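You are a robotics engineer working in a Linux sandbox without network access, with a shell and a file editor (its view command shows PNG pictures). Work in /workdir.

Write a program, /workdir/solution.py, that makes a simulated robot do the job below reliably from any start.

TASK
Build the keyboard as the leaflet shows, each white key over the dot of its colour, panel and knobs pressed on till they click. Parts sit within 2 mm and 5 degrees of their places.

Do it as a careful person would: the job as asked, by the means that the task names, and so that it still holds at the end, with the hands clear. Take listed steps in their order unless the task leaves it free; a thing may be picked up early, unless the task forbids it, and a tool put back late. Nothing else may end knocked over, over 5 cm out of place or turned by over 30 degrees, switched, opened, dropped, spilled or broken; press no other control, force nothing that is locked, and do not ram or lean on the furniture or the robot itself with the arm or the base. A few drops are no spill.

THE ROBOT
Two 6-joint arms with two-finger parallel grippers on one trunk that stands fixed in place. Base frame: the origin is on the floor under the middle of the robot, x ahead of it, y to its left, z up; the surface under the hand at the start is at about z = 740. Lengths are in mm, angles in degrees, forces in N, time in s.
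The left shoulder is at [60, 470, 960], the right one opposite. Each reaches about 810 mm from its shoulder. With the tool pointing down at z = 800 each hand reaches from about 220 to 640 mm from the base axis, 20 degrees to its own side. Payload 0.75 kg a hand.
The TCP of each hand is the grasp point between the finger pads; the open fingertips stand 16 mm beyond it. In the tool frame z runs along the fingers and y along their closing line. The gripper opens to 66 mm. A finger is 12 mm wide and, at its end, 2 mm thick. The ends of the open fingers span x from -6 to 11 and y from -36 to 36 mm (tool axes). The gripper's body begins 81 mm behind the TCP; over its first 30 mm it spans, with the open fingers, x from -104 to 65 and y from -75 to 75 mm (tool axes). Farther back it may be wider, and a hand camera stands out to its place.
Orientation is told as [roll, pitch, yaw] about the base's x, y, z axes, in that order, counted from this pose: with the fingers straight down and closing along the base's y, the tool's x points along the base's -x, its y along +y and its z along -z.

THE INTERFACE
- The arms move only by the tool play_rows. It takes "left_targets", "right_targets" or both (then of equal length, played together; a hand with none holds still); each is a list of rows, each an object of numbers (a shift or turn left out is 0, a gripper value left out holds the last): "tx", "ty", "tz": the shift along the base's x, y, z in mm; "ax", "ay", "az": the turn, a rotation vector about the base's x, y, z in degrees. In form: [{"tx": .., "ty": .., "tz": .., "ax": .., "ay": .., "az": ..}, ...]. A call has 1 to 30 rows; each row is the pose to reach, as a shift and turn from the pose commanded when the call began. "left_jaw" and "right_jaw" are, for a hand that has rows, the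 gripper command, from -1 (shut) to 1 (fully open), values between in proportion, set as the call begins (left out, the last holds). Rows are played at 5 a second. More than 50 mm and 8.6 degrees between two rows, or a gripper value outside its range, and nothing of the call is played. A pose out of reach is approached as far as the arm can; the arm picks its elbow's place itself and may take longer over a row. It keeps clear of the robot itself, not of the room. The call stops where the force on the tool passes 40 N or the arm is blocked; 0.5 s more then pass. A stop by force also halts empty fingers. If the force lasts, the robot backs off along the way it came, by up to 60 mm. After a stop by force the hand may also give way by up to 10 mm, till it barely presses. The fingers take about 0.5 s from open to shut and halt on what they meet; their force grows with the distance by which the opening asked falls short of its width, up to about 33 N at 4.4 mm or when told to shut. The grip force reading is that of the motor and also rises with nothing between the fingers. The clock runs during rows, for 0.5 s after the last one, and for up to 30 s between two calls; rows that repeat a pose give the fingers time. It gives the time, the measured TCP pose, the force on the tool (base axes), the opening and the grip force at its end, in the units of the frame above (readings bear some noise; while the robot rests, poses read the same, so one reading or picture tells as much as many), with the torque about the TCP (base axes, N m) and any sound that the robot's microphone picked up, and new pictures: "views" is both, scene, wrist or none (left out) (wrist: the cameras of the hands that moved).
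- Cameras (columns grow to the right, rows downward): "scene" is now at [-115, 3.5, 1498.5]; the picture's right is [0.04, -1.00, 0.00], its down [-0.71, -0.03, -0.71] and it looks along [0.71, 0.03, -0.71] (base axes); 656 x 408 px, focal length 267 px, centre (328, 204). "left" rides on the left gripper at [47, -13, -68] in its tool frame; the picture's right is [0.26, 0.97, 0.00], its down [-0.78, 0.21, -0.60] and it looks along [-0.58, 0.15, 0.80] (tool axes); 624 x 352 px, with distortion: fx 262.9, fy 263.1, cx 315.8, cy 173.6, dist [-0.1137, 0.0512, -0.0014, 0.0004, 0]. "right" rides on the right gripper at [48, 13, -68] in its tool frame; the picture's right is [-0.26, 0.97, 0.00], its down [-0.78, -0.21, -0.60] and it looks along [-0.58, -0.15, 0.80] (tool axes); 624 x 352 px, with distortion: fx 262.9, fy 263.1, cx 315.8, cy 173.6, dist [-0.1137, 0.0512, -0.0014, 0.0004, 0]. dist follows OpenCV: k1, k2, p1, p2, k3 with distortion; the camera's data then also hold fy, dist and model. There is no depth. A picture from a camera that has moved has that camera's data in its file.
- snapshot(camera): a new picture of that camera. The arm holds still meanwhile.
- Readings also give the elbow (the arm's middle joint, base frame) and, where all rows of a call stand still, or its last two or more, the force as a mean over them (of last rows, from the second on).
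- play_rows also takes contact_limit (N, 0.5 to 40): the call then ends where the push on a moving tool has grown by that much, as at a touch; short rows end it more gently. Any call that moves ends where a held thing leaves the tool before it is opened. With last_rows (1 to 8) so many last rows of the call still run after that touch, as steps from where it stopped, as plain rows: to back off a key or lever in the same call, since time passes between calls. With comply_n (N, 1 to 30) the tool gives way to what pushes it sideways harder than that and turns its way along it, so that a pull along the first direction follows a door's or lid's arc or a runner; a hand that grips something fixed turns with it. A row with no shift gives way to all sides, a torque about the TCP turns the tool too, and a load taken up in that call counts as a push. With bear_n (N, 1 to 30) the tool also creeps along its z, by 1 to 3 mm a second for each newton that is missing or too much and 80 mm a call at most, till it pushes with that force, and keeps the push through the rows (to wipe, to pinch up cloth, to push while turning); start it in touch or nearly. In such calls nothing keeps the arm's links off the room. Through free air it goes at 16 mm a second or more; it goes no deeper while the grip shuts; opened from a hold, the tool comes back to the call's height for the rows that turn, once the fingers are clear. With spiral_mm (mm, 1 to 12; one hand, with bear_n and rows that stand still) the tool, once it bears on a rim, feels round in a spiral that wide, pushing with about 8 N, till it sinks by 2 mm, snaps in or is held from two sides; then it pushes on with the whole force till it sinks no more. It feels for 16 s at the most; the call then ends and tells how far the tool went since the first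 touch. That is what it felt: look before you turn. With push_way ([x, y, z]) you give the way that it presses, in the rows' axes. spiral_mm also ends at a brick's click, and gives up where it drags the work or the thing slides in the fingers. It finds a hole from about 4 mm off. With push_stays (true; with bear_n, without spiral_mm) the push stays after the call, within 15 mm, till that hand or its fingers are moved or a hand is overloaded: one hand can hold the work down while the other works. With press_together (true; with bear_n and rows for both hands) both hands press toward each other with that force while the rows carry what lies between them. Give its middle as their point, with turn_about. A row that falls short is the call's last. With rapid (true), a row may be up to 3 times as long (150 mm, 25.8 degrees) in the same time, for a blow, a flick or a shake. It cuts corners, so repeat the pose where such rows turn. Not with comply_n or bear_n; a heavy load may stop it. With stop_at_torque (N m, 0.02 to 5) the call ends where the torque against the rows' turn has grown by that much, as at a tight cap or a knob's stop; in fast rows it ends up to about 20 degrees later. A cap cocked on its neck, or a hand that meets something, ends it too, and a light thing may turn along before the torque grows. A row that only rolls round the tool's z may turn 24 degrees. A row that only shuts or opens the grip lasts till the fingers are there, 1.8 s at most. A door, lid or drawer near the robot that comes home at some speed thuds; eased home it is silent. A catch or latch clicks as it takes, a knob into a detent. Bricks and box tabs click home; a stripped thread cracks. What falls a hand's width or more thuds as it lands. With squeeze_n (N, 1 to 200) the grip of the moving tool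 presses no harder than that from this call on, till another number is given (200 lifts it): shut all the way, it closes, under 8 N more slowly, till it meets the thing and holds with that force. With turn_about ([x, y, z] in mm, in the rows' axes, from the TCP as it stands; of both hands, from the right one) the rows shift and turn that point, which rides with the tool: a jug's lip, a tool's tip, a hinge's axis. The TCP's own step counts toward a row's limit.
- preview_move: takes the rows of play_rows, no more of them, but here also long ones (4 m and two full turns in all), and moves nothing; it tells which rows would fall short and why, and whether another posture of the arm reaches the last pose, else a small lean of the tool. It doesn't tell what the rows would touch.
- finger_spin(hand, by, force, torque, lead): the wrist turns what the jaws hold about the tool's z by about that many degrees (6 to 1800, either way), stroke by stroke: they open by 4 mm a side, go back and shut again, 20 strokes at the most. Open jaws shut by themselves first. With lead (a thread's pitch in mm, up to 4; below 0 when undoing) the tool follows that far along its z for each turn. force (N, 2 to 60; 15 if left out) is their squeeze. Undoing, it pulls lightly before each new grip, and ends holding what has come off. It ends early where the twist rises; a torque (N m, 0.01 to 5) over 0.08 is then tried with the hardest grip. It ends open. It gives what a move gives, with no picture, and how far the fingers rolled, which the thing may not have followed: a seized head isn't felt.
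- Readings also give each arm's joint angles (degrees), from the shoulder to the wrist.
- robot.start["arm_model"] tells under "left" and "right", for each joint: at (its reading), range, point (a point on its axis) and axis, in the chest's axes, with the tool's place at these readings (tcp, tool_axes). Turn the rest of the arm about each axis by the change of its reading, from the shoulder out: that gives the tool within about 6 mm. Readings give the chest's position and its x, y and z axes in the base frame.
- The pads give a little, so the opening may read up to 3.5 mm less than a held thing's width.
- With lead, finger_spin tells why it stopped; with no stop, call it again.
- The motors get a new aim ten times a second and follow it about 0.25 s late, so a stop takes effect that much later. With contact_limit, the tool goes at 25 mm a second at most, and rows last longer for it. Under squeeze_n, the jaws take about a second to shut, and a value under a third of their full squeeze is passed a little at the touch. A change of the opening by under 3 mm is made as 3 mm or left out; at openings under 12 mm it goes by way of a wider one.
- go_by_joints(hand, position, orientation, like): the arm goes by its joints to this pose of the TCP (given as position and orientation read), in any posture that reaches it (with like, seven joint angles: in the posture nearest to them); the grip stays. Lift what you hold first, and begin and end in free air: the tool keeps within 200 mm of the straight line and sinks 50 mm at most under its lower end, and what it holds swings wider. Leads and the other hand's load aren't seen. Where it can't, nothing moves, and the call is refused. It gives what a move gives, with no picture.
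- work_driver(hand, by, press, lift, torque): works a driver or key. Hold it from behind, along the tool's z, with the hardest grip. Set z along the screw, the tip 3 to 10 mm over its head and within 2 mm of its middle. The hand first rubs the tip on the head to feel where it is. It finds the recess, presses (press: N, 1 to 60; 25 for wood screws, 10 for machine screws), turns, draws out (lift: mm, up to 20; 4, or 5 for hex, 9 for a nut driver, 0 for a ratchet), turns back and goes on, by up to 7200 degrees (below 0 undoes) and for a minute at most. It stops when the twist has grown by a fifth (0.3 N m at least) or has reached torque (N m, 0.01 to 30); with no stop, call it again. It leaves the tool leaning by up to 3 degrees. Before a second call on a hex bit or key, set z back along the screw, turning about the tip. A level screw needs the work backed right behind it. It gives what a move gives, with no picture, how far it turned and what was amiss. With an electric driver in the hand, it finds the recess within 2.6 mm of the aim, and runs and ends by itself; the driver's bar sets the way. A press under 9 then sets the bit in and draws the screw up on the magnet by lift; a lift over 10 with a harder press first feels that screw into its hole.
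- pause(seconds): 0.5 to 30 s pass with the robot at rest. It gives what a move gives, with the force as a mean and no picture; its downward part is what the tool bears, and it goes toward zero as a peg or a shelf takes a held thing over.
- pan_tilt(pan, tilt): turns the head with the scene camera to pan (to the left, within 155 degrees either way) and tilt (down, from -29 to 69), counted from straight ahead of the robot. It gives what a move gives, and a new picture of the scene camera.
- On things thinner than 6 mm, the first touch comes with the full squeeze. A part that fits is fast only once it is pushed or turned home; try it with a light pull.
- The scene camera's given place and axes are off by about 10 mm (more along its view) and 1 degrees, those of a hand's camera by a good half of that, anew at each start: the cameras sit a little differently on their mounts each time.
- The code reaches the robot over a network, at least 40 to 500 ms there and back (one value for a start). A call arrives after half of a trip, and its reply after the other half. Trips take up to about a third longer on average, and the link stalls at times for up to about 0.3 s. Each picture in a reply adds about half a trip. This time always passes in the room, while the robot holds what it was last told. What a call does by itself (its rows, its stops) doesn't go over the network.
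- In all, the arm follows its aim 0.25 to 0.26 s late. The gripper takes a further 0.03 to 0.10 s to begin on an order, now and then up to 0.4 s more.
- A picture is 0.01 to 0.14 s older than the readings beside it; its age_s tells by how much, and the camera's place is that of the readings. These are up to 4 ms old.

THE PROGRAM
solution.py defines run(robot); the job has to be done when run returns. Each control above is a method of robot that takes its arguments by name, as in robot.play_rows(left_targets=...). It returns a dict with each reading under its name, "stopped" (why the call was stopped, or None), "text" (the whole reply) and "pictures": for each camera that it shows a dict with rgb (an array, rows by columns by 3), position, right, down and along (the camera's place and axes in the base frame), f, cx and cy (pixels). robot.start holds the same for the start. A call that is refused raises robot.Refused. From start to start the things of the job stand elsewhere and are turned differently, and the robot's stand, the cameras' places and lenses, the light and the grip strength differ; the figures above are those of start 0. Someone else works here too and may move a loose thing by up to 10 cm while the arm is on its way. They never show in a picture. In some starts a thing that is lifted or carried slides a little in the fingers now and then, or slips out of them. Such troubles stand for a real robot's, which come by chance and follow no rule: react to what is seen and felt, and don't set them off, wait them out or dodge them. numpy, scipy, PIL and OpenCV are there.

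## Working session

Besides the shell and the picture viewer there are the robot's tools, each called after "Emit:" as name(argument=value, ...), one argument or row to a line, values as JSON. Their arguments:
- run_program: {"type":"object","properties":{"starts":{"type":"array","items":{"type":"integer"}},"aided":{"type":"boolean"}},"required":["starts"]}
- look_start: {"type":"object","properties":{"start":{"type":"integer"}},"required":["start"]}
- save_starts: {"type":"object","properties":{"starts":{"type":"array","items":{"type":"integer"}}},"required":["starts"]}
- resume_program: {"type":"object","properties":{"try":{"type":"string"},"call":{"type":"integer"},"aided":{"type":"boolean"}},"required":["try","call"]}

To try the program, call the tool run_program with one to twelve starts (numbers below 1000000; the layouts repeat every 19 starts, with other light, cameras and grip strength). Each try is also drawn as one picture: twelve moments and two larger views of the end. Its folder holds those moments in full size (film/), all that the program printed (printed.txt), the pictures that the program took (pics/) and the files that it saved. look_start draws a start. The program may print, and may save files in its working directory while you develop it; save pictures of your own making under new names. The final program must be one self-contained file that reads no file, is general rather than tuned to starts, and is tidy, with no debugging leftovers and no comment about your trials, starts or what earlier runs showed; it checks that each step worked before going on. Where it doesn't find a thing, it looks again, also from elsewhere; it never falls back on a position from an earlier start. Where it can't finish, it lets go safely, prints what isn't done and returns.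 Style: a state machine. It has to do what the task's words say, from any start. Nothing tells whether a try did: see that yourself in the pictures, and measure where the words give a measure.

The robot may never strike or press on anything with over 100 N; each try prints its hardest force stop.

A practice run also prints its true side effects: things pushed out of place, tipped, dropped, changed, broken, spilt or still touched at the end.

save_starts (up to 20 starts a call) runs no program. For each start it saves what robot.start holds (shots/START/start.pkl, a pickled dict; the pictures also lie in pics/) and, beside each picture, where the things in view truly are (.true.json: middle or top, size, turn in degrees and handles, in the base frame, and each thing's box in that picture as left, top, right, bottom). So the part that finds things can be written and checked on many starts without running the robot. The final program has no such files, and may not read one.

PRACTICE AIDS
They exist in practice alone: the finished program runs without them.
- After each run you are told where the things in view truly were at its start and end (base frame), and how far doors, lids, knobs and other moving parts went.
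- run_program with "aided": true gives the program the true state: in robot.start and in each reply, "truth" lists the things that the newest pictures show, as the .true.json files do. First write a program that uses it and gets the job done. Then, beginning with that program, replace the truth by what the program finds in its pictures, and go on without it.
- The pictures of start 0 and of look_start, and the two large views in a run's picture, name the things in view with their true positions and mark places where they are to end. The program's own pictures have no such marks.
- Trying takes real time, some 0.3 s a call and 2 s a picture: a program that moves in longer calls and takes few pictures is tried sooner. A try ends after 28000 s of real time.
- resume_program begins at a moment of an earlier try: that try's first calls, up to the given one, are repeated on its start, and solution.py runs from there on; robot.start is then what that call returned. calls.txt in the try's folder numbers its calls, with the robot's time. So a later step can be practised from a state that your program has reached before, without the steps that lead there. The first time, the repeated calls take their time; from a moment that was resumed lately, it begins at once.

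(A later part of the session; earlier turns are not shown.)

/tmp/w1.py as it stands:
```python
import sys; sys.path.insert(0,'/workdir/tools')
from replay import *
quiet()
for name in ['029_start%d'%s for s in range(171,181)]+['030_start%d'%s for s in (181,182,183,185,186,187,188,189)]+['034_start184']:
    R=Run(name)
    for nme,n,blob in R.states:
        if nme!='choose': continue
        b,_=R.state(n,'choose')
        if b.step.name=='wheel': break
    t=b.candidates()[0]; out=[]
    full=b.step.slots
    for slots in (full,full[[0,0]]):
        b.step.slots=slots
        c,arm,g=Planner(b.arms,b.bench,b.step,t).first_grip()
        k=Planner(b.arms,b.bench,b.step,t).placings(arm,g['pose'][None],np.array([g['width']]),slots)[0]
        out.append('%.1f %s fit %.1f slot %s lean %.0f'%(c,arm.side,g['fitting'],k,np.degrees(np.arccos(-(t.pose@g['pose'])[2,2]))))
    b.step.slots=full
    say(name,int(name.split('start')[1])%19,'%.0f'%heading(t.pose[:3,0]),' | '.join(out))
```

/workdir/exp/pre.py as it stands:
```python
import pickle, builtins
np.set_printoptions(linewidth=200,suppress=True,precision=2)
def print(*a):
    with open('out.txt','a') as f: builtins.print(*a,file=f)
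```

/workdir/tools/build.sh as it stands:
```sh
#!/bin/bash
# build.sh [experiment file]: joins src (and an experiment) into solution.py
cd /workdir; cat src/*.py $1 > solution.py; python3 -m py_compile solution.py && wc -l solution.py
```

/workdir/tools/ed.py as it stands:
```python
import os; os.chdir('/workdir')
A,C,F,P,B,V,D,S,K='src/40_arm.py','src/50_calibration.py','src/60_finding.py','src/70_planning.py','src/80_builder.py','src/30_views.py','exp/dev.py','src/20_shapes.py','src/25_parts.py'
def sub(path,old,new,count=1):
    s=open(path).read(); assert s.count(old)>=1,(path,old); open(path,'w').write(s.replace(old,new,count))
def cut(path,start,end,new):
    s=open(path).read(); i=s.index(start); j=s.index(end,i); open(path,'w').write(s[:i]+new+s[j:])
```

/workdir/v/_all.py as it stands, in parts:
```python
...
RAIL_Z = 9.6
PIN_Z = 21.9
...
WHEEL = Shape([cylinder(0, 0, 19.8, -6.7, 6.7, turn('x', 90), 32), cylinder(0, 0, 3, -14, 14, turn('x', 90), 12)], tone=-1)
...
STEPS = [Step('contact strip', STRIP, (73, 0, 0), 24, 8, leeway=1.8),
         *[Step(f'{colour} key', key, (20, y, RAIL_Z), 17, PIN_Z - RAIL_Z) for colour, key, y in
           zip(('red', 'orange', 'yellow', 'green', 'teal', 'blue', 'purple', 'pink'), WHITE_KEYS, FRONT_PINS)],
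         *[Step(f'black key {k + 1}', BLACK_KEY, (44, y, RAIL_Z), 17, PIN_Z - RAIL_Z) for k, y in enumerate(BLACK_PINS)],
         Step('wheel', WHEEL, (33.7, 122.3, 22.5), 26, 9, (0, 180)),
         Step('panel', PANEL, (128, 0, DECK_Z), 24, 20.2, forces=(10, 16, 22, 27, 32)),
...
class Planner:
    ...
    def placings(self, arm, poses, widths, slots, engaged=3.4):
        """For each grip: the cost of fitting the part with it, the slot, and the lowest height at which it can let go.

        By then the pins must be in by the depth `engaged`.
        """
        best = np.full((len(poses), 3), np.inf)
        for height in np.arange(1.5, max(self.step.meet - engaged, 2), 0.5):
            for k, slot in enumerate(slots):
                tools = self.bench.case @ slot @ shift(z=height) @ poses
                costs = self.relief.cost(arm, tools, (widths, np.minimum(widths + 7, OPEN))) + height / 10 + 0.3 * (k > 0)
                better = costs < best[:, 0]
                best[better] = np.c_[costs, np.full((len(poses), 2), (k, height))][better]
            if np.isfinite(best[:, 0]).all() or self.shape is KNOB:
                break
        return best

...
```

```bash
cd /workdir && cat src/75_fallen.py; sed -n 278,312p src/80_builder.py
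```

```text
# ---------------------------------------------------------------- parts that have fallen into the case

WAYS = 12


def stray_edges(view, known):
    """For each of some directions, a map of the edges that the known shapes don't account for."""
    level = cv2.GaussianBlur(np.log(view.rgb.clip(0) + 15), (0, 0), 0.8)
    dx, dy = (cv2.Sobel(level, cv2.CV_32F, *order) / 8 for order in ((1, 0), (0, 1)))
    maps = np.array([norm(dy * np.cos(angle) - dx * np.sin(angle)) for angle in np.arange(WAYS, dtype=np.float32) * np.pi / WAYS])
    crests = maps.max(0) > 0.55 * cv2.dilate(maps.max(0), np.ones((3, 3)))
    maps = np.clip((maps - 1.5 * np.roll(maps, WAYS // 2, 0) - 0.012) / 0.04, 0, 1) * crests
    expected = np.zeros(maps.shape, np.uint8)
    for shape, pose in known:
        points, tangents, _ = view.visible(shape, pose, [item for item in known if item[0] is not shape])
        for a, b in zip(*(view.project(apply(pose, points + reach * tangents)) for reach in (-2, 2))):
            for way in np.arange(-1, 2) + round(heading(b - a) * WAYS / 180):
                cv2.line(expected[way % WAYS], np.int32(a + 0.5), np.int32(b + 0.5), 1, 4)
    return np.where(expected | (view.free == 0), 0.25, maps).astype(np.float32)


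class Rummage:
    """Finds a part that lies anyhow in or on the case: a swarm of resting poses is bred to match stray edges."""

    def __init__(self, bench, shape, views):
        self.bench, self.shape, self.views = bench, shape, views
        self.known = bench.surroundings(bench.case) + [(thing.shape, thing.pose) for thing in bench.things]
        self.relief, self.random = Relief(bench), np.random.default_rng(0)
        self.rows = self.random.permutation(shape.samples)[:140]
        self.maps = [stray_edges(view, self.known) for view in views]

    def poses(self, states):
        """States are x, y, yaw and roll, then the rise and pitch beyond lying at rest on what is underneath."""
        x, y, yaw, roll, rise, pitch = states.T
        local = (self.rows[:50, :3] - self.shape.middle) @ Rotation.from_euler('ZX', np.c_[yaw, roll], degrees=True).inv().as_matrix()
        depths = -self.relief.room(apply(self.bench.case, local + np.c_[x, y, np.zeros_like(x)][:, None]))
        along = self.rows[:50, 0] - self.shape.middle[0]
        slopes = np.arange(-30, 31, 6) * (self.shape.high[0] > 30)
        heights = np.array([(depths + along * np.sin(np.radians(slope))).max(1) + abs(slope) / 50 for slope in slopes])
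        poses = np.tile(SAME, (len(x), 1, 1))
        poses[:, :3, :3] = Rotation.from_euler('ZYX', np.c_[yaw, slopes[heights.argmin(0)] + pitch, roll], degrees=True).as_matrix()
        poses[:, :3, 3] = np.c_[x, y, heights.min(0) + rise.clip(-12, 14)]
        return self.bench.case @ poses @ shift(*-self.shape.middle)

    def scores(self, poses, maps, count):
        rows, scores = self.rows[:count].astype(np.float32), 0
        for view, evidence in zip(self.views, maps):
            into = (inv(view.pose) @ poses).astype(np.float32)
            points, tangents, first, second = (rows[:, k:k + 3] @ into[:, :3, :3].transpose(0, 2, 1) for k in (0, 3, 6, 9))
            points += into[:, None, :3, 3]
            first, second = (np.einsum('ijk,ijk->ij', normals, points) < 0 for normals in (first, second))
            weight = (first != second) + (first & second & (rows[:, 12] == 0)) * np.where((rows[:, 6:9] == rows[:, 9:12]).all(1), 1, 0.3)
            flat = points[..., :2] / np.maximum(points[..., 2:], 4)
            along = tangents[..., :2] - flat * tangents[..., 2:]
            way = np.round(np.arctan2(along[..., 1], along[..., 0]) * WAYS / np.pi).astype(int) % WAYS
            column, row = np.moveaxis(np.clip(view.f * flat + view.centre + 0.5, 0, np.subtract(view.free.shape[::-1], 1)).astype(int), -1, 0)
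            scores += (weight * norm(along) * (evidence[way, row, column] - 0.25)).sum(1)
        return scores

    def find(self, guesses):
        """The best fit among the poses bred and the ones guessed."""
        random, rolls = self.random, (0, 0, 90, -90, 180, *TIPPED.get(self.shape, ()))
        low, high, count = (-55, -140), (185, 185), 40000
        states = np.c_[random.uniform(low, high, (count, 2)), random.uniform(0, 360, count), random.choice(rolls, count), np.zeros((count, 2))]
        for blur in (3, 3, 2.5, 2, 2, 1.5, 1, 1):
            maps = [np.array([cv2.GaussianBlur(cv2.dilate(layer, np.ones((2 * int(blur) - 1,) * 2)), (0, 0), blur) for layer in evidence])
                    for evidence in self.maps]
            scores = np.concatenate([self.scores(self.poses(part), maps, 70 if blur > 2 else 140)
                                     for part in np.array_split(states, len(states) // 2000)])
            states = states[np.argsort(-scores)]
            best = states[np.sort(np.unique(np.round(states[:, :4] / (14, 14, 30, 45)), axis=0, return_index=True)[1])[:int(50 * blur)]]
            states = best[np.arange(8000) % len(best)]
            young = states[len(best):]
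            young += random.normal(size=young.shape) * (1, 1, 1.2, 3, 1.5, 1.5) * blur * random.random((len(young), 1)) * 1.5
            leap = random.random((3, len(young))) < 0.15
            young[:, :2] += (leap[0] * random.normal(size=len(young)) * 0.25 * norm(self.shape.high - self.shape.low))[:, None] * np.c_[
                np.cos(np.radians(young[:, 2])), np.sin(np.radians(young[:, 2]))]
            young[:, :2] = young[:, :2].clip(low, high)
            young[leap[1], 2] += 180
            young[leap[2], 3] = random.choice(rolls, leap[2].sum())
        sights = [(view, self.shape, self.known) for view in self.views]
        fits = [best_fit(sights, pose, freedom(self.shape, pose, 4, 4, 8, 5), 1, 3, (4, 3, 2, 2)) for pose in [*self.poses(best[:8]), *guesses]]
        return max(fits, key=lambda fit: fit.merit)

            found = fit.share > 0.4 and fit.ends > 0.25 or self.rummages % 3 == 0 and fit.share > 0.2
            for slot in slots:
                if found and self.rummages < 5 and seating(shape, inv(bench.case @ slot) @ fit.pose)[0] < 2 and fit.pose[2, 2] > 0.95:
                    self.slot, self.placed = slot, True
                    return self.check
            bench.things += [Thing(shape, fit.pose, fit.share, sure, fallen=True)] * int(found)
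        return self.choose

    def inspect(self):
        """Looks at the part from the side, then from just above the grip, and measures it in both views."""
        arm, thing = self.arm, self.thing
        along, slant = (thing.pose @ self.grip['site'])[:3, 0], 24
        if thing.shape is KNOB:
            along, slant = (None, 24) if abs(thing.pose[2, 2]) > 0.8 else (thing.pose[:3, 0], 36)
        side = self.look(thing.middle, max(170, 1.25 * norm(thing.shape.high - thing.shape.low)), slant, along, arm,
                         arm.solve(thing.pose @ self.grip['pose']), whim=0.3 * (self.tries - 1))
        self.bench.observe(side)
        thing = min(self.candidates(), key=lambda other: norm(other.middle - self.thing.middle), default=None)
        if thing is None or norm(thing.middle - self.thing.middle) > 15 or not self.replan(thing):
            return self.choose
        relief = Relief(self.bench)
        tools = np.array([shift(z=rise) for rise in (28, 40, 55, 70)]) @ thing.pose @ self.grip['pose']
        hover = tools[np.argmin(relief.cost(arm, tools, [OPEN]).clip(0, 9) + np.arange(4) * 0.7)]
        arm.travel(hover, rest=2, views='wrist')
        above = arm.view()
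        if not self.bench.measure(thing, side, above):
            if not thing.fallen:
                self.bench.observe(above)
                return self.choose
            if self.rummages < 2:
                return self.rummage
        planned = thing.pose @ self.grip['pose']
        if not self.replan(thing):
            return self.choose
        if norm(untwist(inv(planned) @ thing.pose @ self.grip['pose'])[3:]) > 12:
```

```bash
cd /workdir/tools && python3 - <<'E'
from ed import *
sub(P,"(20, y, RAIL_Z), 17, PIN_Z","(20, y, RAIL_Z), 20, PIN_Z")
sub(P,"(44, y, RAIL_Z), 17, PIN_Z","(44, y, RAIL_Z), 20, PIN_Z")
sub(P,"(33.7, 122.3, 22.5), 26, 9","(33.7, 122.3, 22.5), 29.5, 9")
sub(P,"""        best = np.full((len(poses), 3), np.inf)
        for height""","""        best, turning = np.full((len(poses), 3), np.inf), 2.0 if self.shape is WHEEL else 0.3
        for height""")
sub(P,"+ height / 10 + 0.3 * (k > 0)","+ height / 10 + turning * (k > 0)")
E
python3 /tmp/w1.py | cut -c1-75; cd ..; tools/build.sh "exp/pre.py exp/dev.py"
```

```text
029_start171 0 4 1.4 right fit 1.2 slot [0.15 0.   1.5 ] lean 15 | 1.4 righ
029_start172 1 -2 6.5 right fit 0.3 slot [inf inf inf] lean 12 | 6.7 right 
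029_start173 2 -2 5.8 right fit 0.3 slot [inf inf inf] lean 12 | 5.8 right 
029_start174 3 0 6.0 right fit 0.3 slot [inf inf inf] lean 12 | 6.0 right f
029_start175 4 -1 1.7 right fit 1.2 slot [0.48 0.   1.5 ] lean 15 | 1.7 rig
029_start176 5 0 1.8 right fit 1.2 slot [0.59 0.   1.5 ] lean 15 | 1.8 righ
029_start177 6 6 1.4 right fit 1.2 slot [0.15 0.   1.5 ] lean 15 | 1.4 righ
029_start178 7 -1 5.9 right fit 0.3 slot [inf inf inf] lean 12 | 5.9 right 
029_start179 8 2 5.8 right fit 0.7 slot [inf inf inf] lean 0 | 5.8 right fi
029_start180 9 0 6.0 right fit 0.7 slot [inf inf inf] lean 0 | 6.0 right fi
030_start181 10 0 2.8 right fit 1.7 slot [0.71 0.   1.5 ] lean 30 | 2.8 rig
030_start182 11 0 6.0 right fit 0.3 slot [inf inf inf] lean 12 | 6.0 right 
030_start183 12 1 5.8 right fit 0.3 slot [inf inf inf] lean 12 | 5.8 right 
030_start185 14 -0 5.8 right fit 0.3 slot [inf inf inf] lean 12 | 5.8 right
030_start186 15 -1 5.9 right fit 0.3 slot [inf inf inf] lean 12 | 5.9 right
030_start187 16 0 6.0 right fit 0.3 slot [inf inf inf] lean 12 | 6.0 right 
030_start188 17 0 5.8 right fit 0.3 slot [inf inf inf] lean 12 | 5.8 right 
030_start189 18 -0 5.8 right fit 0.7 slot [inf inf inf] lean 0 | 5.8 right 
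034_start184 13 0 1.4 right fit 1.2 slot [0.15 0.   1.5 ] lean 15 | 1.4 rig
2380 solution.py
```

Emit:
run_program(
  starts=[190,193,194,195,196,200,203,204,207,208],
)

```text
start 190: the program ran to its end; ended at 1451 s after 511 calls; force stops 0; side effects: none; picture: runs/035_start190/film.png
truly, at the start (base frame, mm): red dot piano key middle [355.0, 170.0, 757.0], turned -93.0 degrees; black piano key middle [487.0, 55.0, 762.0], turned -88.0 degrees; orange dot piano key middle [312.0, -494.0, 755.0], turned 165.0 degrees; black piano key middle [487.0, 98.0, 762.0], turned -92.0 degrees; yellow dot piano key middle [583.0, -58.0, 757.0], turned -178.0 degrees; green dot piano key middle [450.0, -325.0, 757.0], turned 174.0 degrees; black piano key middle [356.0, 261.0, 762.0], turned -55.0 degrees; teal dot piano key middle [470.0, 326.0, 748.0], turned -6.0 degrees; black piano key middle [498.0, 225.0, 762.0], turned -110.0 degrees; blue dot piano key middle [438.0, -526.0, 748.0], turned -85.0 degrees; black piano key middle [338.0, 332.0, 753.0], turned 62.0 degrees; purple dot piano key middle [337.0, 104.0, 757.0], turned -85.0 degrees; pink dot piano key middle [355.0, -280.0, 757.0], turned -89.0 degrees; contact strip middle [580.0, -360.0, 761.0], turned -90.0 degrees; modulation wheel middle [495.0, -430.0, 771.0], turned -90.0 degrees; control panel middle [577.0, 140.0, 761.0], turned -90.0 degrees
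truly, at the end (base frame, mm): red dot piano key middle [439.0, -51.0, 777.0], turned -90.0 degrees; black piano key middle [463.0, -60.0, 782.0], turned -90.0 degrees; orange dot piano key middle [439.0, -74.0, 777.0], turned -90.0 degrees; black piano key middle [464.0, -183.0, 782.0], turned -90.0 degrees; yellow dot piano key middle [439.0, -98.0, 777.0], turned -90.0 degrees; green dot piano key middle [439.0, -121.0, 777.0], turned -90.0 degrees; black piano key middle [463.0, -157.0, 782.0], turned -90.0 degrees; teal dot piano key middle [439.0, -145.0, 777.0], turned -90.0 degrees; black piano key middle [463.0, -88.0, 782.0], turned -90.0 degrees; blue dot piano key middle [439.0, -169.0, 777.0], turned -90.0 degrees; black piano key middle [463.0, -130.0, 782.0], turned -90.0 degrees; purple dot piano key middle [439.0, -192.0, 777.0], turned -90.0 degrees; pink dot piano key middle [439.0, -215.0, 777.0], turned -90.0 degrees; modulation wheel middle [425.0, -11.0, 783.0], turned -90.0 degrees; control panel middle [509.0, -133.0, 791.0], turned -90.0 degrees; ribbed knob middle [519.0, -193.0, 805.0], turned 110.0 degrees

start 193: the program ran to its end; ended at 1616 s after 595 calls; force stops 0; side effects: none; picture: runs/035_start193/film.png
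truly, at the start (base frame, mm): red dot piano key middle [409.0, 243.0, 757.0], turned 80.0 degrees; black piano key middle [629.0, 21.0, 762.0], turned -32.0 degrees; orange dot piano key middle [405.0, -285.0, 757.0], turned -90.0 degrees; black piano key middle [537.0, 148.0, 762.0], turned -92.0 degrees; yellow dot piano key middle [330.0, 59.0, 757.0], turned 36.0 degrees; green dot piano key middle [505.0, -457.0, 748.0], turned 78.0 degrees; black piano key middle [537.0, 191.0, 762.0], turned -91.0 degrees; teal dot piano key middle [424.0, 336.0, 754.0], turned 142.0 degrees; black piano key middle [561.0, 253.0, 762.0], turned -176.0 degrees; blue dot piano key middle [348.0, -412.0, 757.0], turned -86.0 degrees; black piano key middle [575.0, 358.0, 753.0], turned 164.0 degrees; purple dot piano key middle [405.0, 165.0, 757.0], turned -87.0 degrees; pink dot piano key middle [405.0, -230.0, 757.0], turned -89.0 degrees; contact strip middle [630.0, -310.0, 761.0], turned -90.0 degrees; modulation wheel middle [544.0, -380.0, 771.0], turned -90.0 degrees; control panel middle [627.0, 190.0, 761.0], turned -90.0 degrees
truly, at the end (base frame, mm): red dot piano key middle [470.0, -2.0, 777.0], turned -95.0 degrees; black piano key middle [487.0, -83.0, 782.0], turned -95.0 degrees; orange dot piano key middle [467.0, -25.0, 777.0], turned -95.0 degrees; black piano key middle [483.0, -136.0, 782.0], turned -95.0 degrees; yellow dot piano key middle [466.0, -49.0, 777.0], turned -95.0 degrees; green dot piano key middle [464.0, -73.0, 777.0], turned -95.0 degrees; black piano key middle [491.0, -41.0, 782.0], turned -95.0 degrees; teal dot piano key middle [461.0, -96.0, 777.0], turned -95.0 degrees; black piano key middle [494.0, -13.0, 782.0], turned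 -95.0 degrees; blue dot piano key middle [460.0, -119.0, 777.0], turned -95.0 degrees; black piano key middle [485.0, -109.0, 782.0], turned -95.0 degrees; purple dot piano key middle [458.0, -142.0, 777.0], turned -95.0 degrees; pink dot piano key middle [456.0, -166.0, 777.0], turned -95.0 degrees; modulation wheel middle [459.0, 38.0, 783.0], turned -96.0 degrees; control panel middle [532.0, -90.0, 791.0], turned -95.0 degrees; ribbed knob middle [537.0, -151.0, 805.0], turned 165.0 degrees

start 194: the program ran to its end; ended at 1540 s after 523 calls; force stops 0; side effects: none; picture: runs/035_start194/film.png
truly, at the start (base frame, mm): red dot piano key middle [405.0, 170.0, 757.0], turned -93.0 degrees; black piano key middle [632.0, -146.0, 762.0], turned -138.0 degrees; orange dot piano key middle [405.0, -335.0, 757.0], turned -90.0 degrees; black piano key middle [537.0, 98.0, 762.0], turned -92.0 degrees; yellow dot piano key middle [331.0, -15.0, 757.0], turned 30.0 degrees; green dot piano key middle [386.0, -522.0, 753.0], turned 160.0 degrees; black piano key middle [499.0, 161.0, 762.0], turned -166.0 degrees; teal dot piano key middle [431.0, 298.0, 754.0], turned -177.0 degrees; black piano key middle [548.0, 289.0, 753.0], turned -97.0 degrees; blue dot piano key middle [405.0, -390.0, 757.0], turned -90.0 degrees; black piano key middle [537.0, 227.0, 762.0], turned -92.0 degrees; purple dot piano key middle [405.0, 115.0, 757.0], turned -87.0 degrees; pink dot piano key middle [405.0, -280.0, 757.0], turned -89.0 degrees; contact strip middle [630.0, -360.0, 761.0], turned -90.0 degrees; modulation wheel middle [545.0, -430.0, 771.0], turned -90.0 degrees; control panel middle [627.0, 140.0, 761.0], turned -90.0 degrees
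truly, at the end (base frame, mm): red dot piano key middle [489.0, -52.0, 777.0], turned -90.0 degrees; black piano key middle [513.0, -62.0, 782.0], turned -90.0 degrees; orange dot piano key middle [488.0, -76.0, 777.0], turned -90.0 degrees; black piano key middle [513.0, -90.0, 782.0], turned -90.0 degrees; yellow dot piano key middle [489.0, -99.0, 777.0], turned -90.0 degrees; green dot piano key middle [489.0, -122.0, 777.0], turned -90.0 degrees; black piano key middle [513.0, -131.0, 782.0], turned -90.0 degrees; teal dot piano key middle [489.0, -146.0, 777.0], turned -90.0 degrees; black piano key middle [513.0, -185.0, 782.0], turned -90.0 degrees; blue dot piano key middle [489.0, -169.0, 777.0], turned -90.0 degrees; black piano key middle [513.0, -158.0, 782.0], turned -91.0 degrees; purple dot piano key middle [488.0, -194.0, 777.0], turned -90.0 degrees; pink dot piano key middle [489.0, -216.0, 777.0], turned -90.0 degrees; modulation wheel middle [474.0, -12.0, 783.0], turned -90.0 degrees; control panel middle [559.0, -134.0, 791.0], turned -90.0 degrees; ribbed knob middle [568.0, -75.0, 805.0], turned -104.0 degrees

start 195: the program ran to its end; ended at 1548 s after 551 calls; force stops 0; side effects: none; picture: runs/035_start195/film.png
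truly, at the start (base frame, mm): red dot piano key middle [405.0, 170.0, 757.0], turned -93.0 degrees; black piano key middle [350.0, -85.0, 762.0], turned -61.0 degrees; orange dot piano key middle [405.0, -335.0, 757.0], turned -90.0 degrees; black piano key middle [537.0, 98.0, 762.0], turned -92.0 degrees; yellow dot piano key middle [352.0, 68.0, 757.0], turned -91.0 degrees; green dot piano key middle [405.0, -445.0, 757.0], turned -89.0 degrees; black piano key middle [544.0, 308.0, 753.0], turned 25.0 degrees; teal dot piano key middle [405.0, 225.0, 757.0], turned -93.0 degrees; black piano key middle [549.0, 195.0, 762.0], turned -39.0 degrees; blue dot piano key middle [357.0, -397.0, 757.0], turned -92.0 degrees; black piano key middle [390.0, 330.0, 753.0], turned -47.0 degrees; purple dot piano key middle [405.0, 115.0, 757.0], turned -87.0 degrees; pink dot piano key middle [405.0, -280.0, 757.0], turned -89.0 degrees; contact strip middle [630.0, -360.0, 761.0], turned -90.0 degrees; modulation wheel middle [544.0, -430.0, 771.0], turned -90.0 degrees; control panel middle [627.0, 140.0, 761.0], turned -90.0 degrees
truly, at the end (base frame, mm): red dot piano key middle [490.0, -50.0, 777.0], turned -90.0 degrees; black piano key middle [515.0, -60.0, 782.0], turned -90.0 degrees; orange dot piano key middle [490.0, -74.0, 777.0], turned -90.0 degrees; black piano key middle [514.0, -130.0, 782.0], turned -90.0 degrees; yellow dot piano key middle [490.0, -98.0, 777.0], turned -90.0 degrees; green dot piano key middle [490.0, -121.0, 777.0], turned -90.0 degrees; black piano key middle [514.0, -156.0, 782.0], turned -90.0 degrees; teal dot piano key middle [490.0, -144.0, 777.0], turned -90.0 degrees; black piano key middle [514.0, -88.0, 782.0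], turned -90.0 degrees; blue dot piano key middle [489.0, -168.0, 777.0], turned -90.0 degrees; black piano key middle [514.0, -183.0, 782.0], turned -90.0 degrees; purple dot piano key middle [489.0, -192.0, 777.0], turned -90.0 degrees; pink dot piano key middle [490.0, -215.0, 777.0], turned -90.0 degrees; modulation wheel middle [475.0, -10.0, 783.0], turned -90.0 degrees; control panel middle [560.0, -133.0, 791.0], turned -90.0 degrees; ribbed knob middle [569.0, -133.0, 805.0], turned 159.0 degrees

start 196: the program ran to its end; ended at 1713 s after 592 calls; force stops 0; side effects: none; picture: runs/035_start196/film.png
truly, at the start (base frame, mm): red dot piano key middle [355.0, 170.0, 757.0], turned -93.0 degrees; black piano key middle [305.0, -16.0, 762.0], turned 176.0 degrees; orange dot piano key middle [355.0, -335.0, 757.0], turned -90.0 degrees; black piano key middle [487.0, 98.0, 762.0], turned -92.0 degrees; yellow dot piano key middle [355.0, 60.0, 757.0], turned -87.0 degrees; green dot piano key middle [380.0, -465.0, 757.0], turned 105.0 degrees; black piano key middle [487.0, 141.0, 762.0], turned -91.0 degrees; teal dot piano key middle [350.0, 258.0, 757.0], turned -143.0 degrees; black piano key middle [458.0, 243.0, 762.0], turned 98.0 degrees; blue dot piano key middle [355.0, -390.0, 757.0], turned -90.0 degrees; black piano key middle [501.0, 338.0, 753.0], turned -118.0 degrees; purple dot piano key middle [355.0, 115.0, 757.0], turned -87.0 degrees; pink dot piano key middle [503.0, -326.0, 757.0], turned -154.0 degrees; contact strip middle [580.0, -360.0, 761.0], turned -90.0 degrees; modulation wheel middle [494.0, -430.0, 771.0], turned -90.0 degrees; control panel middle [577.0, 140.0, 761.0], turned -90.0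 degrees
truly, at the end (base frame, mm): red dot piano key middle [440.0, -50.0, 777.0], turned -90.0 degrees; black piano key middle [465.0, -59.0, 782.0], turned -90.0 degrees; orange dot piano key middle [440.0, -74.0, 777.0], turned -90.0 degrees; black piano key middle [464.0, -183.0, 782.0], turned -90.0 degrees; yellow dot piano key middle [440.0, -97.0, 777.0], turned -90.0 degrees; green dot piano key middle [440.0, -121.0, 777.0], turned -90.0 degrees; black piano key middle [465.0, -156.0, 782.0], turned -90.0 degrees; teal dot piano key middle [440.0, -144.0, 777.0], turned -90.0 degrees; black piano key middle [464.0, -87.0, 782.0], turned -90.0 degrees; blue dot piano key middle [440.0, -168.0, 777.0], turned -90.0 degrees; black piano key middle [464.0, -129.0, 782.0], turned -89.0 degrees; purple dot piano key middle [440.0, -191.0, 777.0], turned -90.0 degrees; pink dot piano key middle [440.0, -215.0, 777.0], turned -90.0 degrees; modulation wheel middle [425.0, -9.0, 783.0], turned -90.0 degrees; control panel middle [510.0, -132.0, 791.0], turned -90.0 degrees; ribbed knob middle [519.0, -72.0, 805.0], turned 107.0 degrees

start 200: the program ran to its end; ended at 1887 s after 647 calls; force stops 0; side effects: none; picture: runs/035_start200/film.png
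truly, at the start (base frame, mm): red dot piano key middle [455.0, 170.0, 757.0], turned -93.0 degrees; black piano key middle [587.0, 55.0, 762.0], turned -88.0 degrees; orange dot piano key middle [482.0, -335.0, 757.0], turned 99.0 degrees; black piano key middle [587.0, 98.0, 762.0], turned -92.0 degrees; yellow dot piano key middle [426.0, -24.0, 757.0], turned 17.0 degrees; green dot piano key middle [488.0, -439.0, 757.0], turned 84.0 degrees; black piano key middle [587.0, 141.0, 762.0], turned -91.0 degrees; teal dot piano key middle [455.0, 225.0, 757.0], turned -93.0 degrees; black piano key middle [472.0, 313.0, 753.0], turned 48.0 degrees; blue dot piano key middle [541.0, -530.0, 748.0], turned 130.0 degrees; black piano key middle [571.0, 208.0, 762.0], turned 116.0 degrees; purple dot piano key middle [455.0, 115.0, 757.0], turned -87.0 degrees; pink dot piano key middle [455.0, -280.0, 757.0], turned -89.0 degrees; contact strip middle [680.0, -360.0, 761.0], turned -90.0 degrees; modulation wheel middle [594.0, -430.0, 771.0], turned -90.0 degrees; control panel middle [677.0, 140.0, 761.0], turned -90.0 degrees
truly, at the end (base frame, mm): red dot piano key middle [538.0, -50.0, 777.0], turned -90.0 degrees; black piano key middle [563.0, -156.0, 782.0], turned -90.0 degrees; orange dot piano key middle [538.0, -74.0, 777.0], turned -90.0 degrees; black piano key middle [563.0, -88.0, 782.0], turned -90.0 degrees; yellow dot piano key middle [538.0, -97.0, 777.0], turned -90.0 degrees; green dot piano key middle [538.0, -121.0, 777.0], turned -90.0 degrees; black piano key middle [563.0, -129.0, 782.0], turned -90.0 degrees; teal dot piano key middle [538.0, -144.0, 777.0], turned -90.0 degrees; black piano key middle [563.0, -183.0, 782.0],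 turned -90.0 degrees; blue dot piano key middle [539.0, -168.0, 777.0], turned -90.0 degrees; black piano key middle [563.0, -59.0, 782.0], turned -90.0 degrees; purple dot piano key middle [538.0, -191.0, 777.0], turned -90.0 degrees; pink dot piano key middle [539.0, -215.0, 777.0], turned -90.0 degrees; modulation wheel middle [524.0, -9.0, 783.0], turned -90.0 degrees; control panel middle [609.0, -133.0, 791.0], turned -90.0 degrees; ribbed knob middle [618.0, -133.0, 805.0], turned 145.0 degrees

start 203: the program ran to its end; ended at 1621 s after 591 calls; force stops 0; side effects: none; picture: runs/035_start203/film.png
truly, at the start (base frame, mm): red dot piano key middle [405.0, 120.0, 757.0], turned -93.0 degrees; black piano key middle [340.0, -19.0, 762.0], turned 2.0 degrees; orange dot piano key middle [405.0, -385.0, 757.0], turned -90.0 degrees; black piano key middle [537.0, 48.0, 762.0], turned -92.0 degrees; yellow dot piano key middle [363.0, -164.0, 757.0], turned -22.0 degrees; green dot piano key middle [493.0, -498.0, 757.0], turned 179.0 degrees; black piano key middle [537.0, 91.0, 762.0], turned -91.0 degrees; teal dot piano key middle [396.0, 237.0, 748.0], turned 96.0 degrees; black piano key middle [429.0, 304.0, 753.0], turned 83.0 degrees; blue dot piano key middle [405.0, -440.0, 757.0], turned -90.0 degrees; black piano key middle [506.0, 228.0, 760.0], turned 26.0 degrees; purple dot piano key middle [405.0, 65.0, 757.0], turned -87.0 degrees; pink dot piano key middle [394.0, -552.0, 751.0], turned -89.0 degrees; contact strip middle [630.0, -410.0, 761.0], turned -90.0 degrees; modulation wheel middle [544.0, -480.0, 771.0], turned -90.0 degrees; control panel middle [627.0, 90.0, 761.0], turned -90.0 degrees
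truly, at the end (base frame, mm): red dot piano key middle [491.0, -101.0, 777.0], turned -90.0 degrees; black piano key middle [515.0, -111.0, 782.0], turned -90.0 degrees; orange dot piano key middle [491.0, -125.0, 777.0], turned -90.0 degrees; black piano key middle [515.0, -180.0, 782.0], turned -90.0 degrees; yellow dot piano key middle [491.0, -148.0, 777.0], turned -90.0 degrees; green dot piano key middle [490.0, -171.0, 777.0], turned -90.0 degrees; black piano key middle [515.0, -139.0, 782.0], turned -90.0 degrees; teal dot piano key middle [491.0, -195.0, 777.0], turned -90.0 degrees; black piano key middle [515.0, -207.0, 782.0], turned -90.0 degrees; blue dot piano key middle [490.0, -219.0, 777.0], turned -90.0 degrees; black piano key middle [514.0, -234.0, 782.0], turned -90.0 degrees; purple dot piano key middle [490.0, -242.0, 777.0], turned -90.0 degrees; pink dot piano key middle [490.0, -266.0, 777.0], turned -90.0 degrees; modulation wheel middle [477.0, -60.0, 783.0], turned -90.0 degrees; control panel middle [561.0, -184.0, 791.0], turned -90.0 degrees; ribbed knob middle [570.0, -124.0, 805.0], turned 83.0 degrees

start 204: the program ran to its end; ended at 1636 s after 529 calls; force stops 0; side effects: none; picture: runs/035_start204/film.png
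truly, at the start (base frame, mm): red dot piano key middle [423.0, 355.0, 757.0], turned -48.0 degrees; black piano key middle [537.0, 155.0, 762.0], turned -88.0 degrees; orange dot piano key middle [405.0, -235.0, 757.0], turned -90.0 degrees; black piano key middle [537.0, 198.0, 762.0], turned -92.0 degrees; yellow dot piano key middle [336.0, 116.0, 757.0], turned 47.0 degrees; green dot piano key middle [405.0, -345.0, 757.0], turned -89.0 degrees; black piano key middle [537.0, 241.0, 762.0], turned -91.0 degrees; teal dot piano key middle [598.0, 372.0, 752.0], turned 87.0 degrees; black piano key middle [537.0, 284.0, 762.0], turned -88.0 degrees; blue dot piano key middle [386.0, -426.0, 748.0], turned -75.0 degrees; black piano key middle [537.0, 327.0, 762.0], turned -92.0 degrees; purple dot piano key middle [405.0, 215.0, 757.0], turned -87.0 degrees; pink dot piano key middle [405.0, -180.0, 757.0], turned -89.0 degrees; contact strip middle [630.0, -260.0, 761.0], turned -90.0 degrees; modulation wheel middle [545.0, -330.0, 771.0], turned -90.0 degrees; control panel middle [627.0, 240.0, 761.0], turned -90.0 degrees
truly, at the end (base frame, mm): red dot piano key middle [488.0, 51.0, 777.0], turned -90.0 degrees; black piano key middle [513.0, -28.0, 782.0], turned -90.0 degrees; orange dot piano key middle [488.0, 28.0, 777.0], turned -90.0 degrees; black piano key middle [513.0, 14.0, 782.0], turned -90.0 degrees; yellow dot piano key middle [488.0, 4.0, 777.0], turned -90.0 degrees; green dot piano key middle [489.0, -19.0, 777.0], turned -90.0 degrees; black piano key middle [513.0, 42.0, 782.0], turned -90.0 degrees; teal dot piano key middle [488.0, -42.0, 777.0], turned -90.0 degrees; black piano key middle [513.0, -55.0, 782.0], turned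 -90.0 degrees; blue dot piano key middle [488.0, -66.0, 777.0], turned -90.0 degrees; black piano key middle [513.0, -81.0, 782.0], turned -90.0 degrees; purple dot piano key middle [488.0, -90.0, 777.0], turned -90.0 degrees; pink dot piano key middle [488.0, -113.0, 777.0], turned -90.0 degrees; modulation wheel middle [474.0, 90.0, 783.0], turned -90.0 degrees; control panel middle [559.0, -31.0, 791.0], turned -90.0 degrees; ribbed knob middle [568.0, -91.0, 805.0], turned -180.0 degrees

start 207: the program ran to its end; ended at 1701 s after 614 calls; force stops 0; side effects: none; picture: runs/035_start207/film.png
truly, at the start (base frame, mm): red dot piano key middle [447.0, 390.0, 748.0], turned 72.0 degrees; black piano key middle [355.0, 12.0, 762.0], turned -70.0 degrees; orange dot piano key middle [405.0, -285.0, 757.0], turned -90.0 degrees; black piano key middle [537.0, 148.0, 762.0], turned -92.0 degrees; yellow dot piano key middle [405.0, 110.0, 757.0], turned -87.0 degrees; green dot piano key middle [372.0, -445.0, 755.0], turned 121.0 degrees; black piano key middle [537.0, 191.0, 762.0], turned -91.0 degrees; teal dot piano key middle [380.0, 258.0, 757.0], turned 95.0 degrees; black piano key middle [607.0, 329.0, 746.0], turned 99.0 degrees; blue dot piano key middle [503.0, -279.0, 757.0], turned -168.0 degrees; black piano key middle [414.0, 209.0, 762.0], turned 106.0 degrees; purple dot piano key middle [405.0, 165.0, 757.0], turned -87.0 degrees; pink dot piano key middle [678.0, -348.0, 752.0], turned 2.0 degrees; contact strip middle [630.0, -310.0, 761.0], turned -90.0 degrees; modulation wheel middle [544.0, -380.0, 771.0], turned -90.0 degrees; control panel middle [627.0, 190.0, 761.0], turned -90.0 degrees
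truly, at the end (base frame, mm): red dot piano key middle [489.0, 0.0, 777.0], turned -90.0 degrees; black piano key middle [514.0, -79.0, 782.0], turned -90.0 degrees; orange dot piano key middle [489.0, -24.0, 777.0], turned -90.0 degrees; black piano key middle [513.0, -10.0, 782.0], turned -90.0 degrees; yellow dot piano key middle [490.0, -47.0, 777.0], turned -90.0 degrees; green dot piano key middle [490.0, -71.0, 777.0], turned -90.0 degrees; black piano key middle [513.0, -38.0, 782.0], turned -91.0 degrees; teal dot piano key middle [489.0, -94.0, 777.0], turned -90.0 degrees; black piano key middle [514.0, -133.0, 782.0], turned -90.0 degrees; blue dot piano key middle [489.0, -118.0, 777.0], turned -90.0 degrees; black piano key middle [513.0, -106.0, 782.0], turned -90.0 degrees; purple dot piano key middle [489.0, -142.0, 777.0], turned -90.0 degrees; pink dot piano key middle [489.0, -165.0, 777.0], turned -90.0 degrees; modulation wheel middle [475.0, 40.0, 783.0], turned -89.0 degrees; control panel middle [559.0, -83.0, 791.0], turned -90.0 degrees; ribbed knob middle [569.0, -83.0, 805.0], turned 16.0 degrees

start 208: the program ran to its end; ended at 1811 s after 628 calls; force stops 0; side effects: none; picture: runs/035_start208/film.png
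truly, at the start (base frame, mm): red dot piano key middle [341.0, 275.0, 757.0], turned 100.0 degrees; black piano key middle [487.0, 155.0, 762.0], turned -88.0 degrees; orange dot piano key middle [412.0, -242.0, 757.0], turned 101.0 degrees; black piano key middle [487.0, 198.0, 762.0], turned -92.0 degrees; yellow dot piano key middle [250.0, 118.0, 751.0], turned 176.0 degrees; green dot piano key middle [355.0, -345.0, 757.0], turned -89.0 degrees; black piano key middle [482.0, 434.0, 753.0], turned -89.0 degrees; teal dot piano key middle [355.0, 325.0, 757.0], turned -93.0 degrees; black piano key middle [535.0, 385.0, 753.0], turned -61.0 degrees; blue dot piano key middle [355.0, -290.0, 757.0], turned -90.0 degrees; black piano key middle [325.0, 387.0, 758.0], turned 48.0 degrees; purple dot piano key middle [355.0, 215.0, 757.0], turned -87.0 degrees; pink dot piano key middle [302.0, -172.0, 757.0], turned -170.0 degrees; contact strip middle [580.0, -260.0, 761.0], turned -90.0 degrees; modulation wheel middle [495.0, -330.0, 771.0], turned -90.0 degrees; control panel middle [577.0, 240.0, 761.0], turned -90.0 degrees
truly, at the end (base frame, mm): red dot piano key middle [438.0, 50.0, 777.0], turned -90.0 degrees; black piano key middle [463.0, 12.0, 782.0], turned -91.0 degrees; orange dot piano key middle [438.0, 26.0, 777.0], turned -91.0 degrees; black piano key middle [462.0, -56.0, 782.0], turned -90.0 degrees; yellow dot piano key middle [438.0, 3.0, 777.0], turned -90.0 degrees; green dot piano key middle [438.0, -20.0, 777.0], turned -91.0 degrees; black piano key middle [462.0, -83.0, 782.0], turned -90.0 degrees; teal dot piano key middle [437.0, -44.0, 777.0], turned -90.0 degrees; black piano key middle [463.0, 40.0, 782.0], turned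 -90.0 degrees; blue dot piano key middle [437.0, -68.0, 777.0], turned -90.0 degrees; black piano key middle [462.0, -29.0, 782.0], turned -91.0 degrees; purple dot piano key middle [437.0, -91.0, 777.0], turned -90.0 degrees; pink dot piano key middle [438.0, -115.0, 777.0], turned -90.0 degrees; contact strip middle [462.0, -33.0, 763.0], turned -90.0 degrees; modulation wheel middle [424.0, 89.0, 783.0], turned -90.0 degrees; control panel middle [508.0, -33.0, 791.0], turned -90.0 degrees
```

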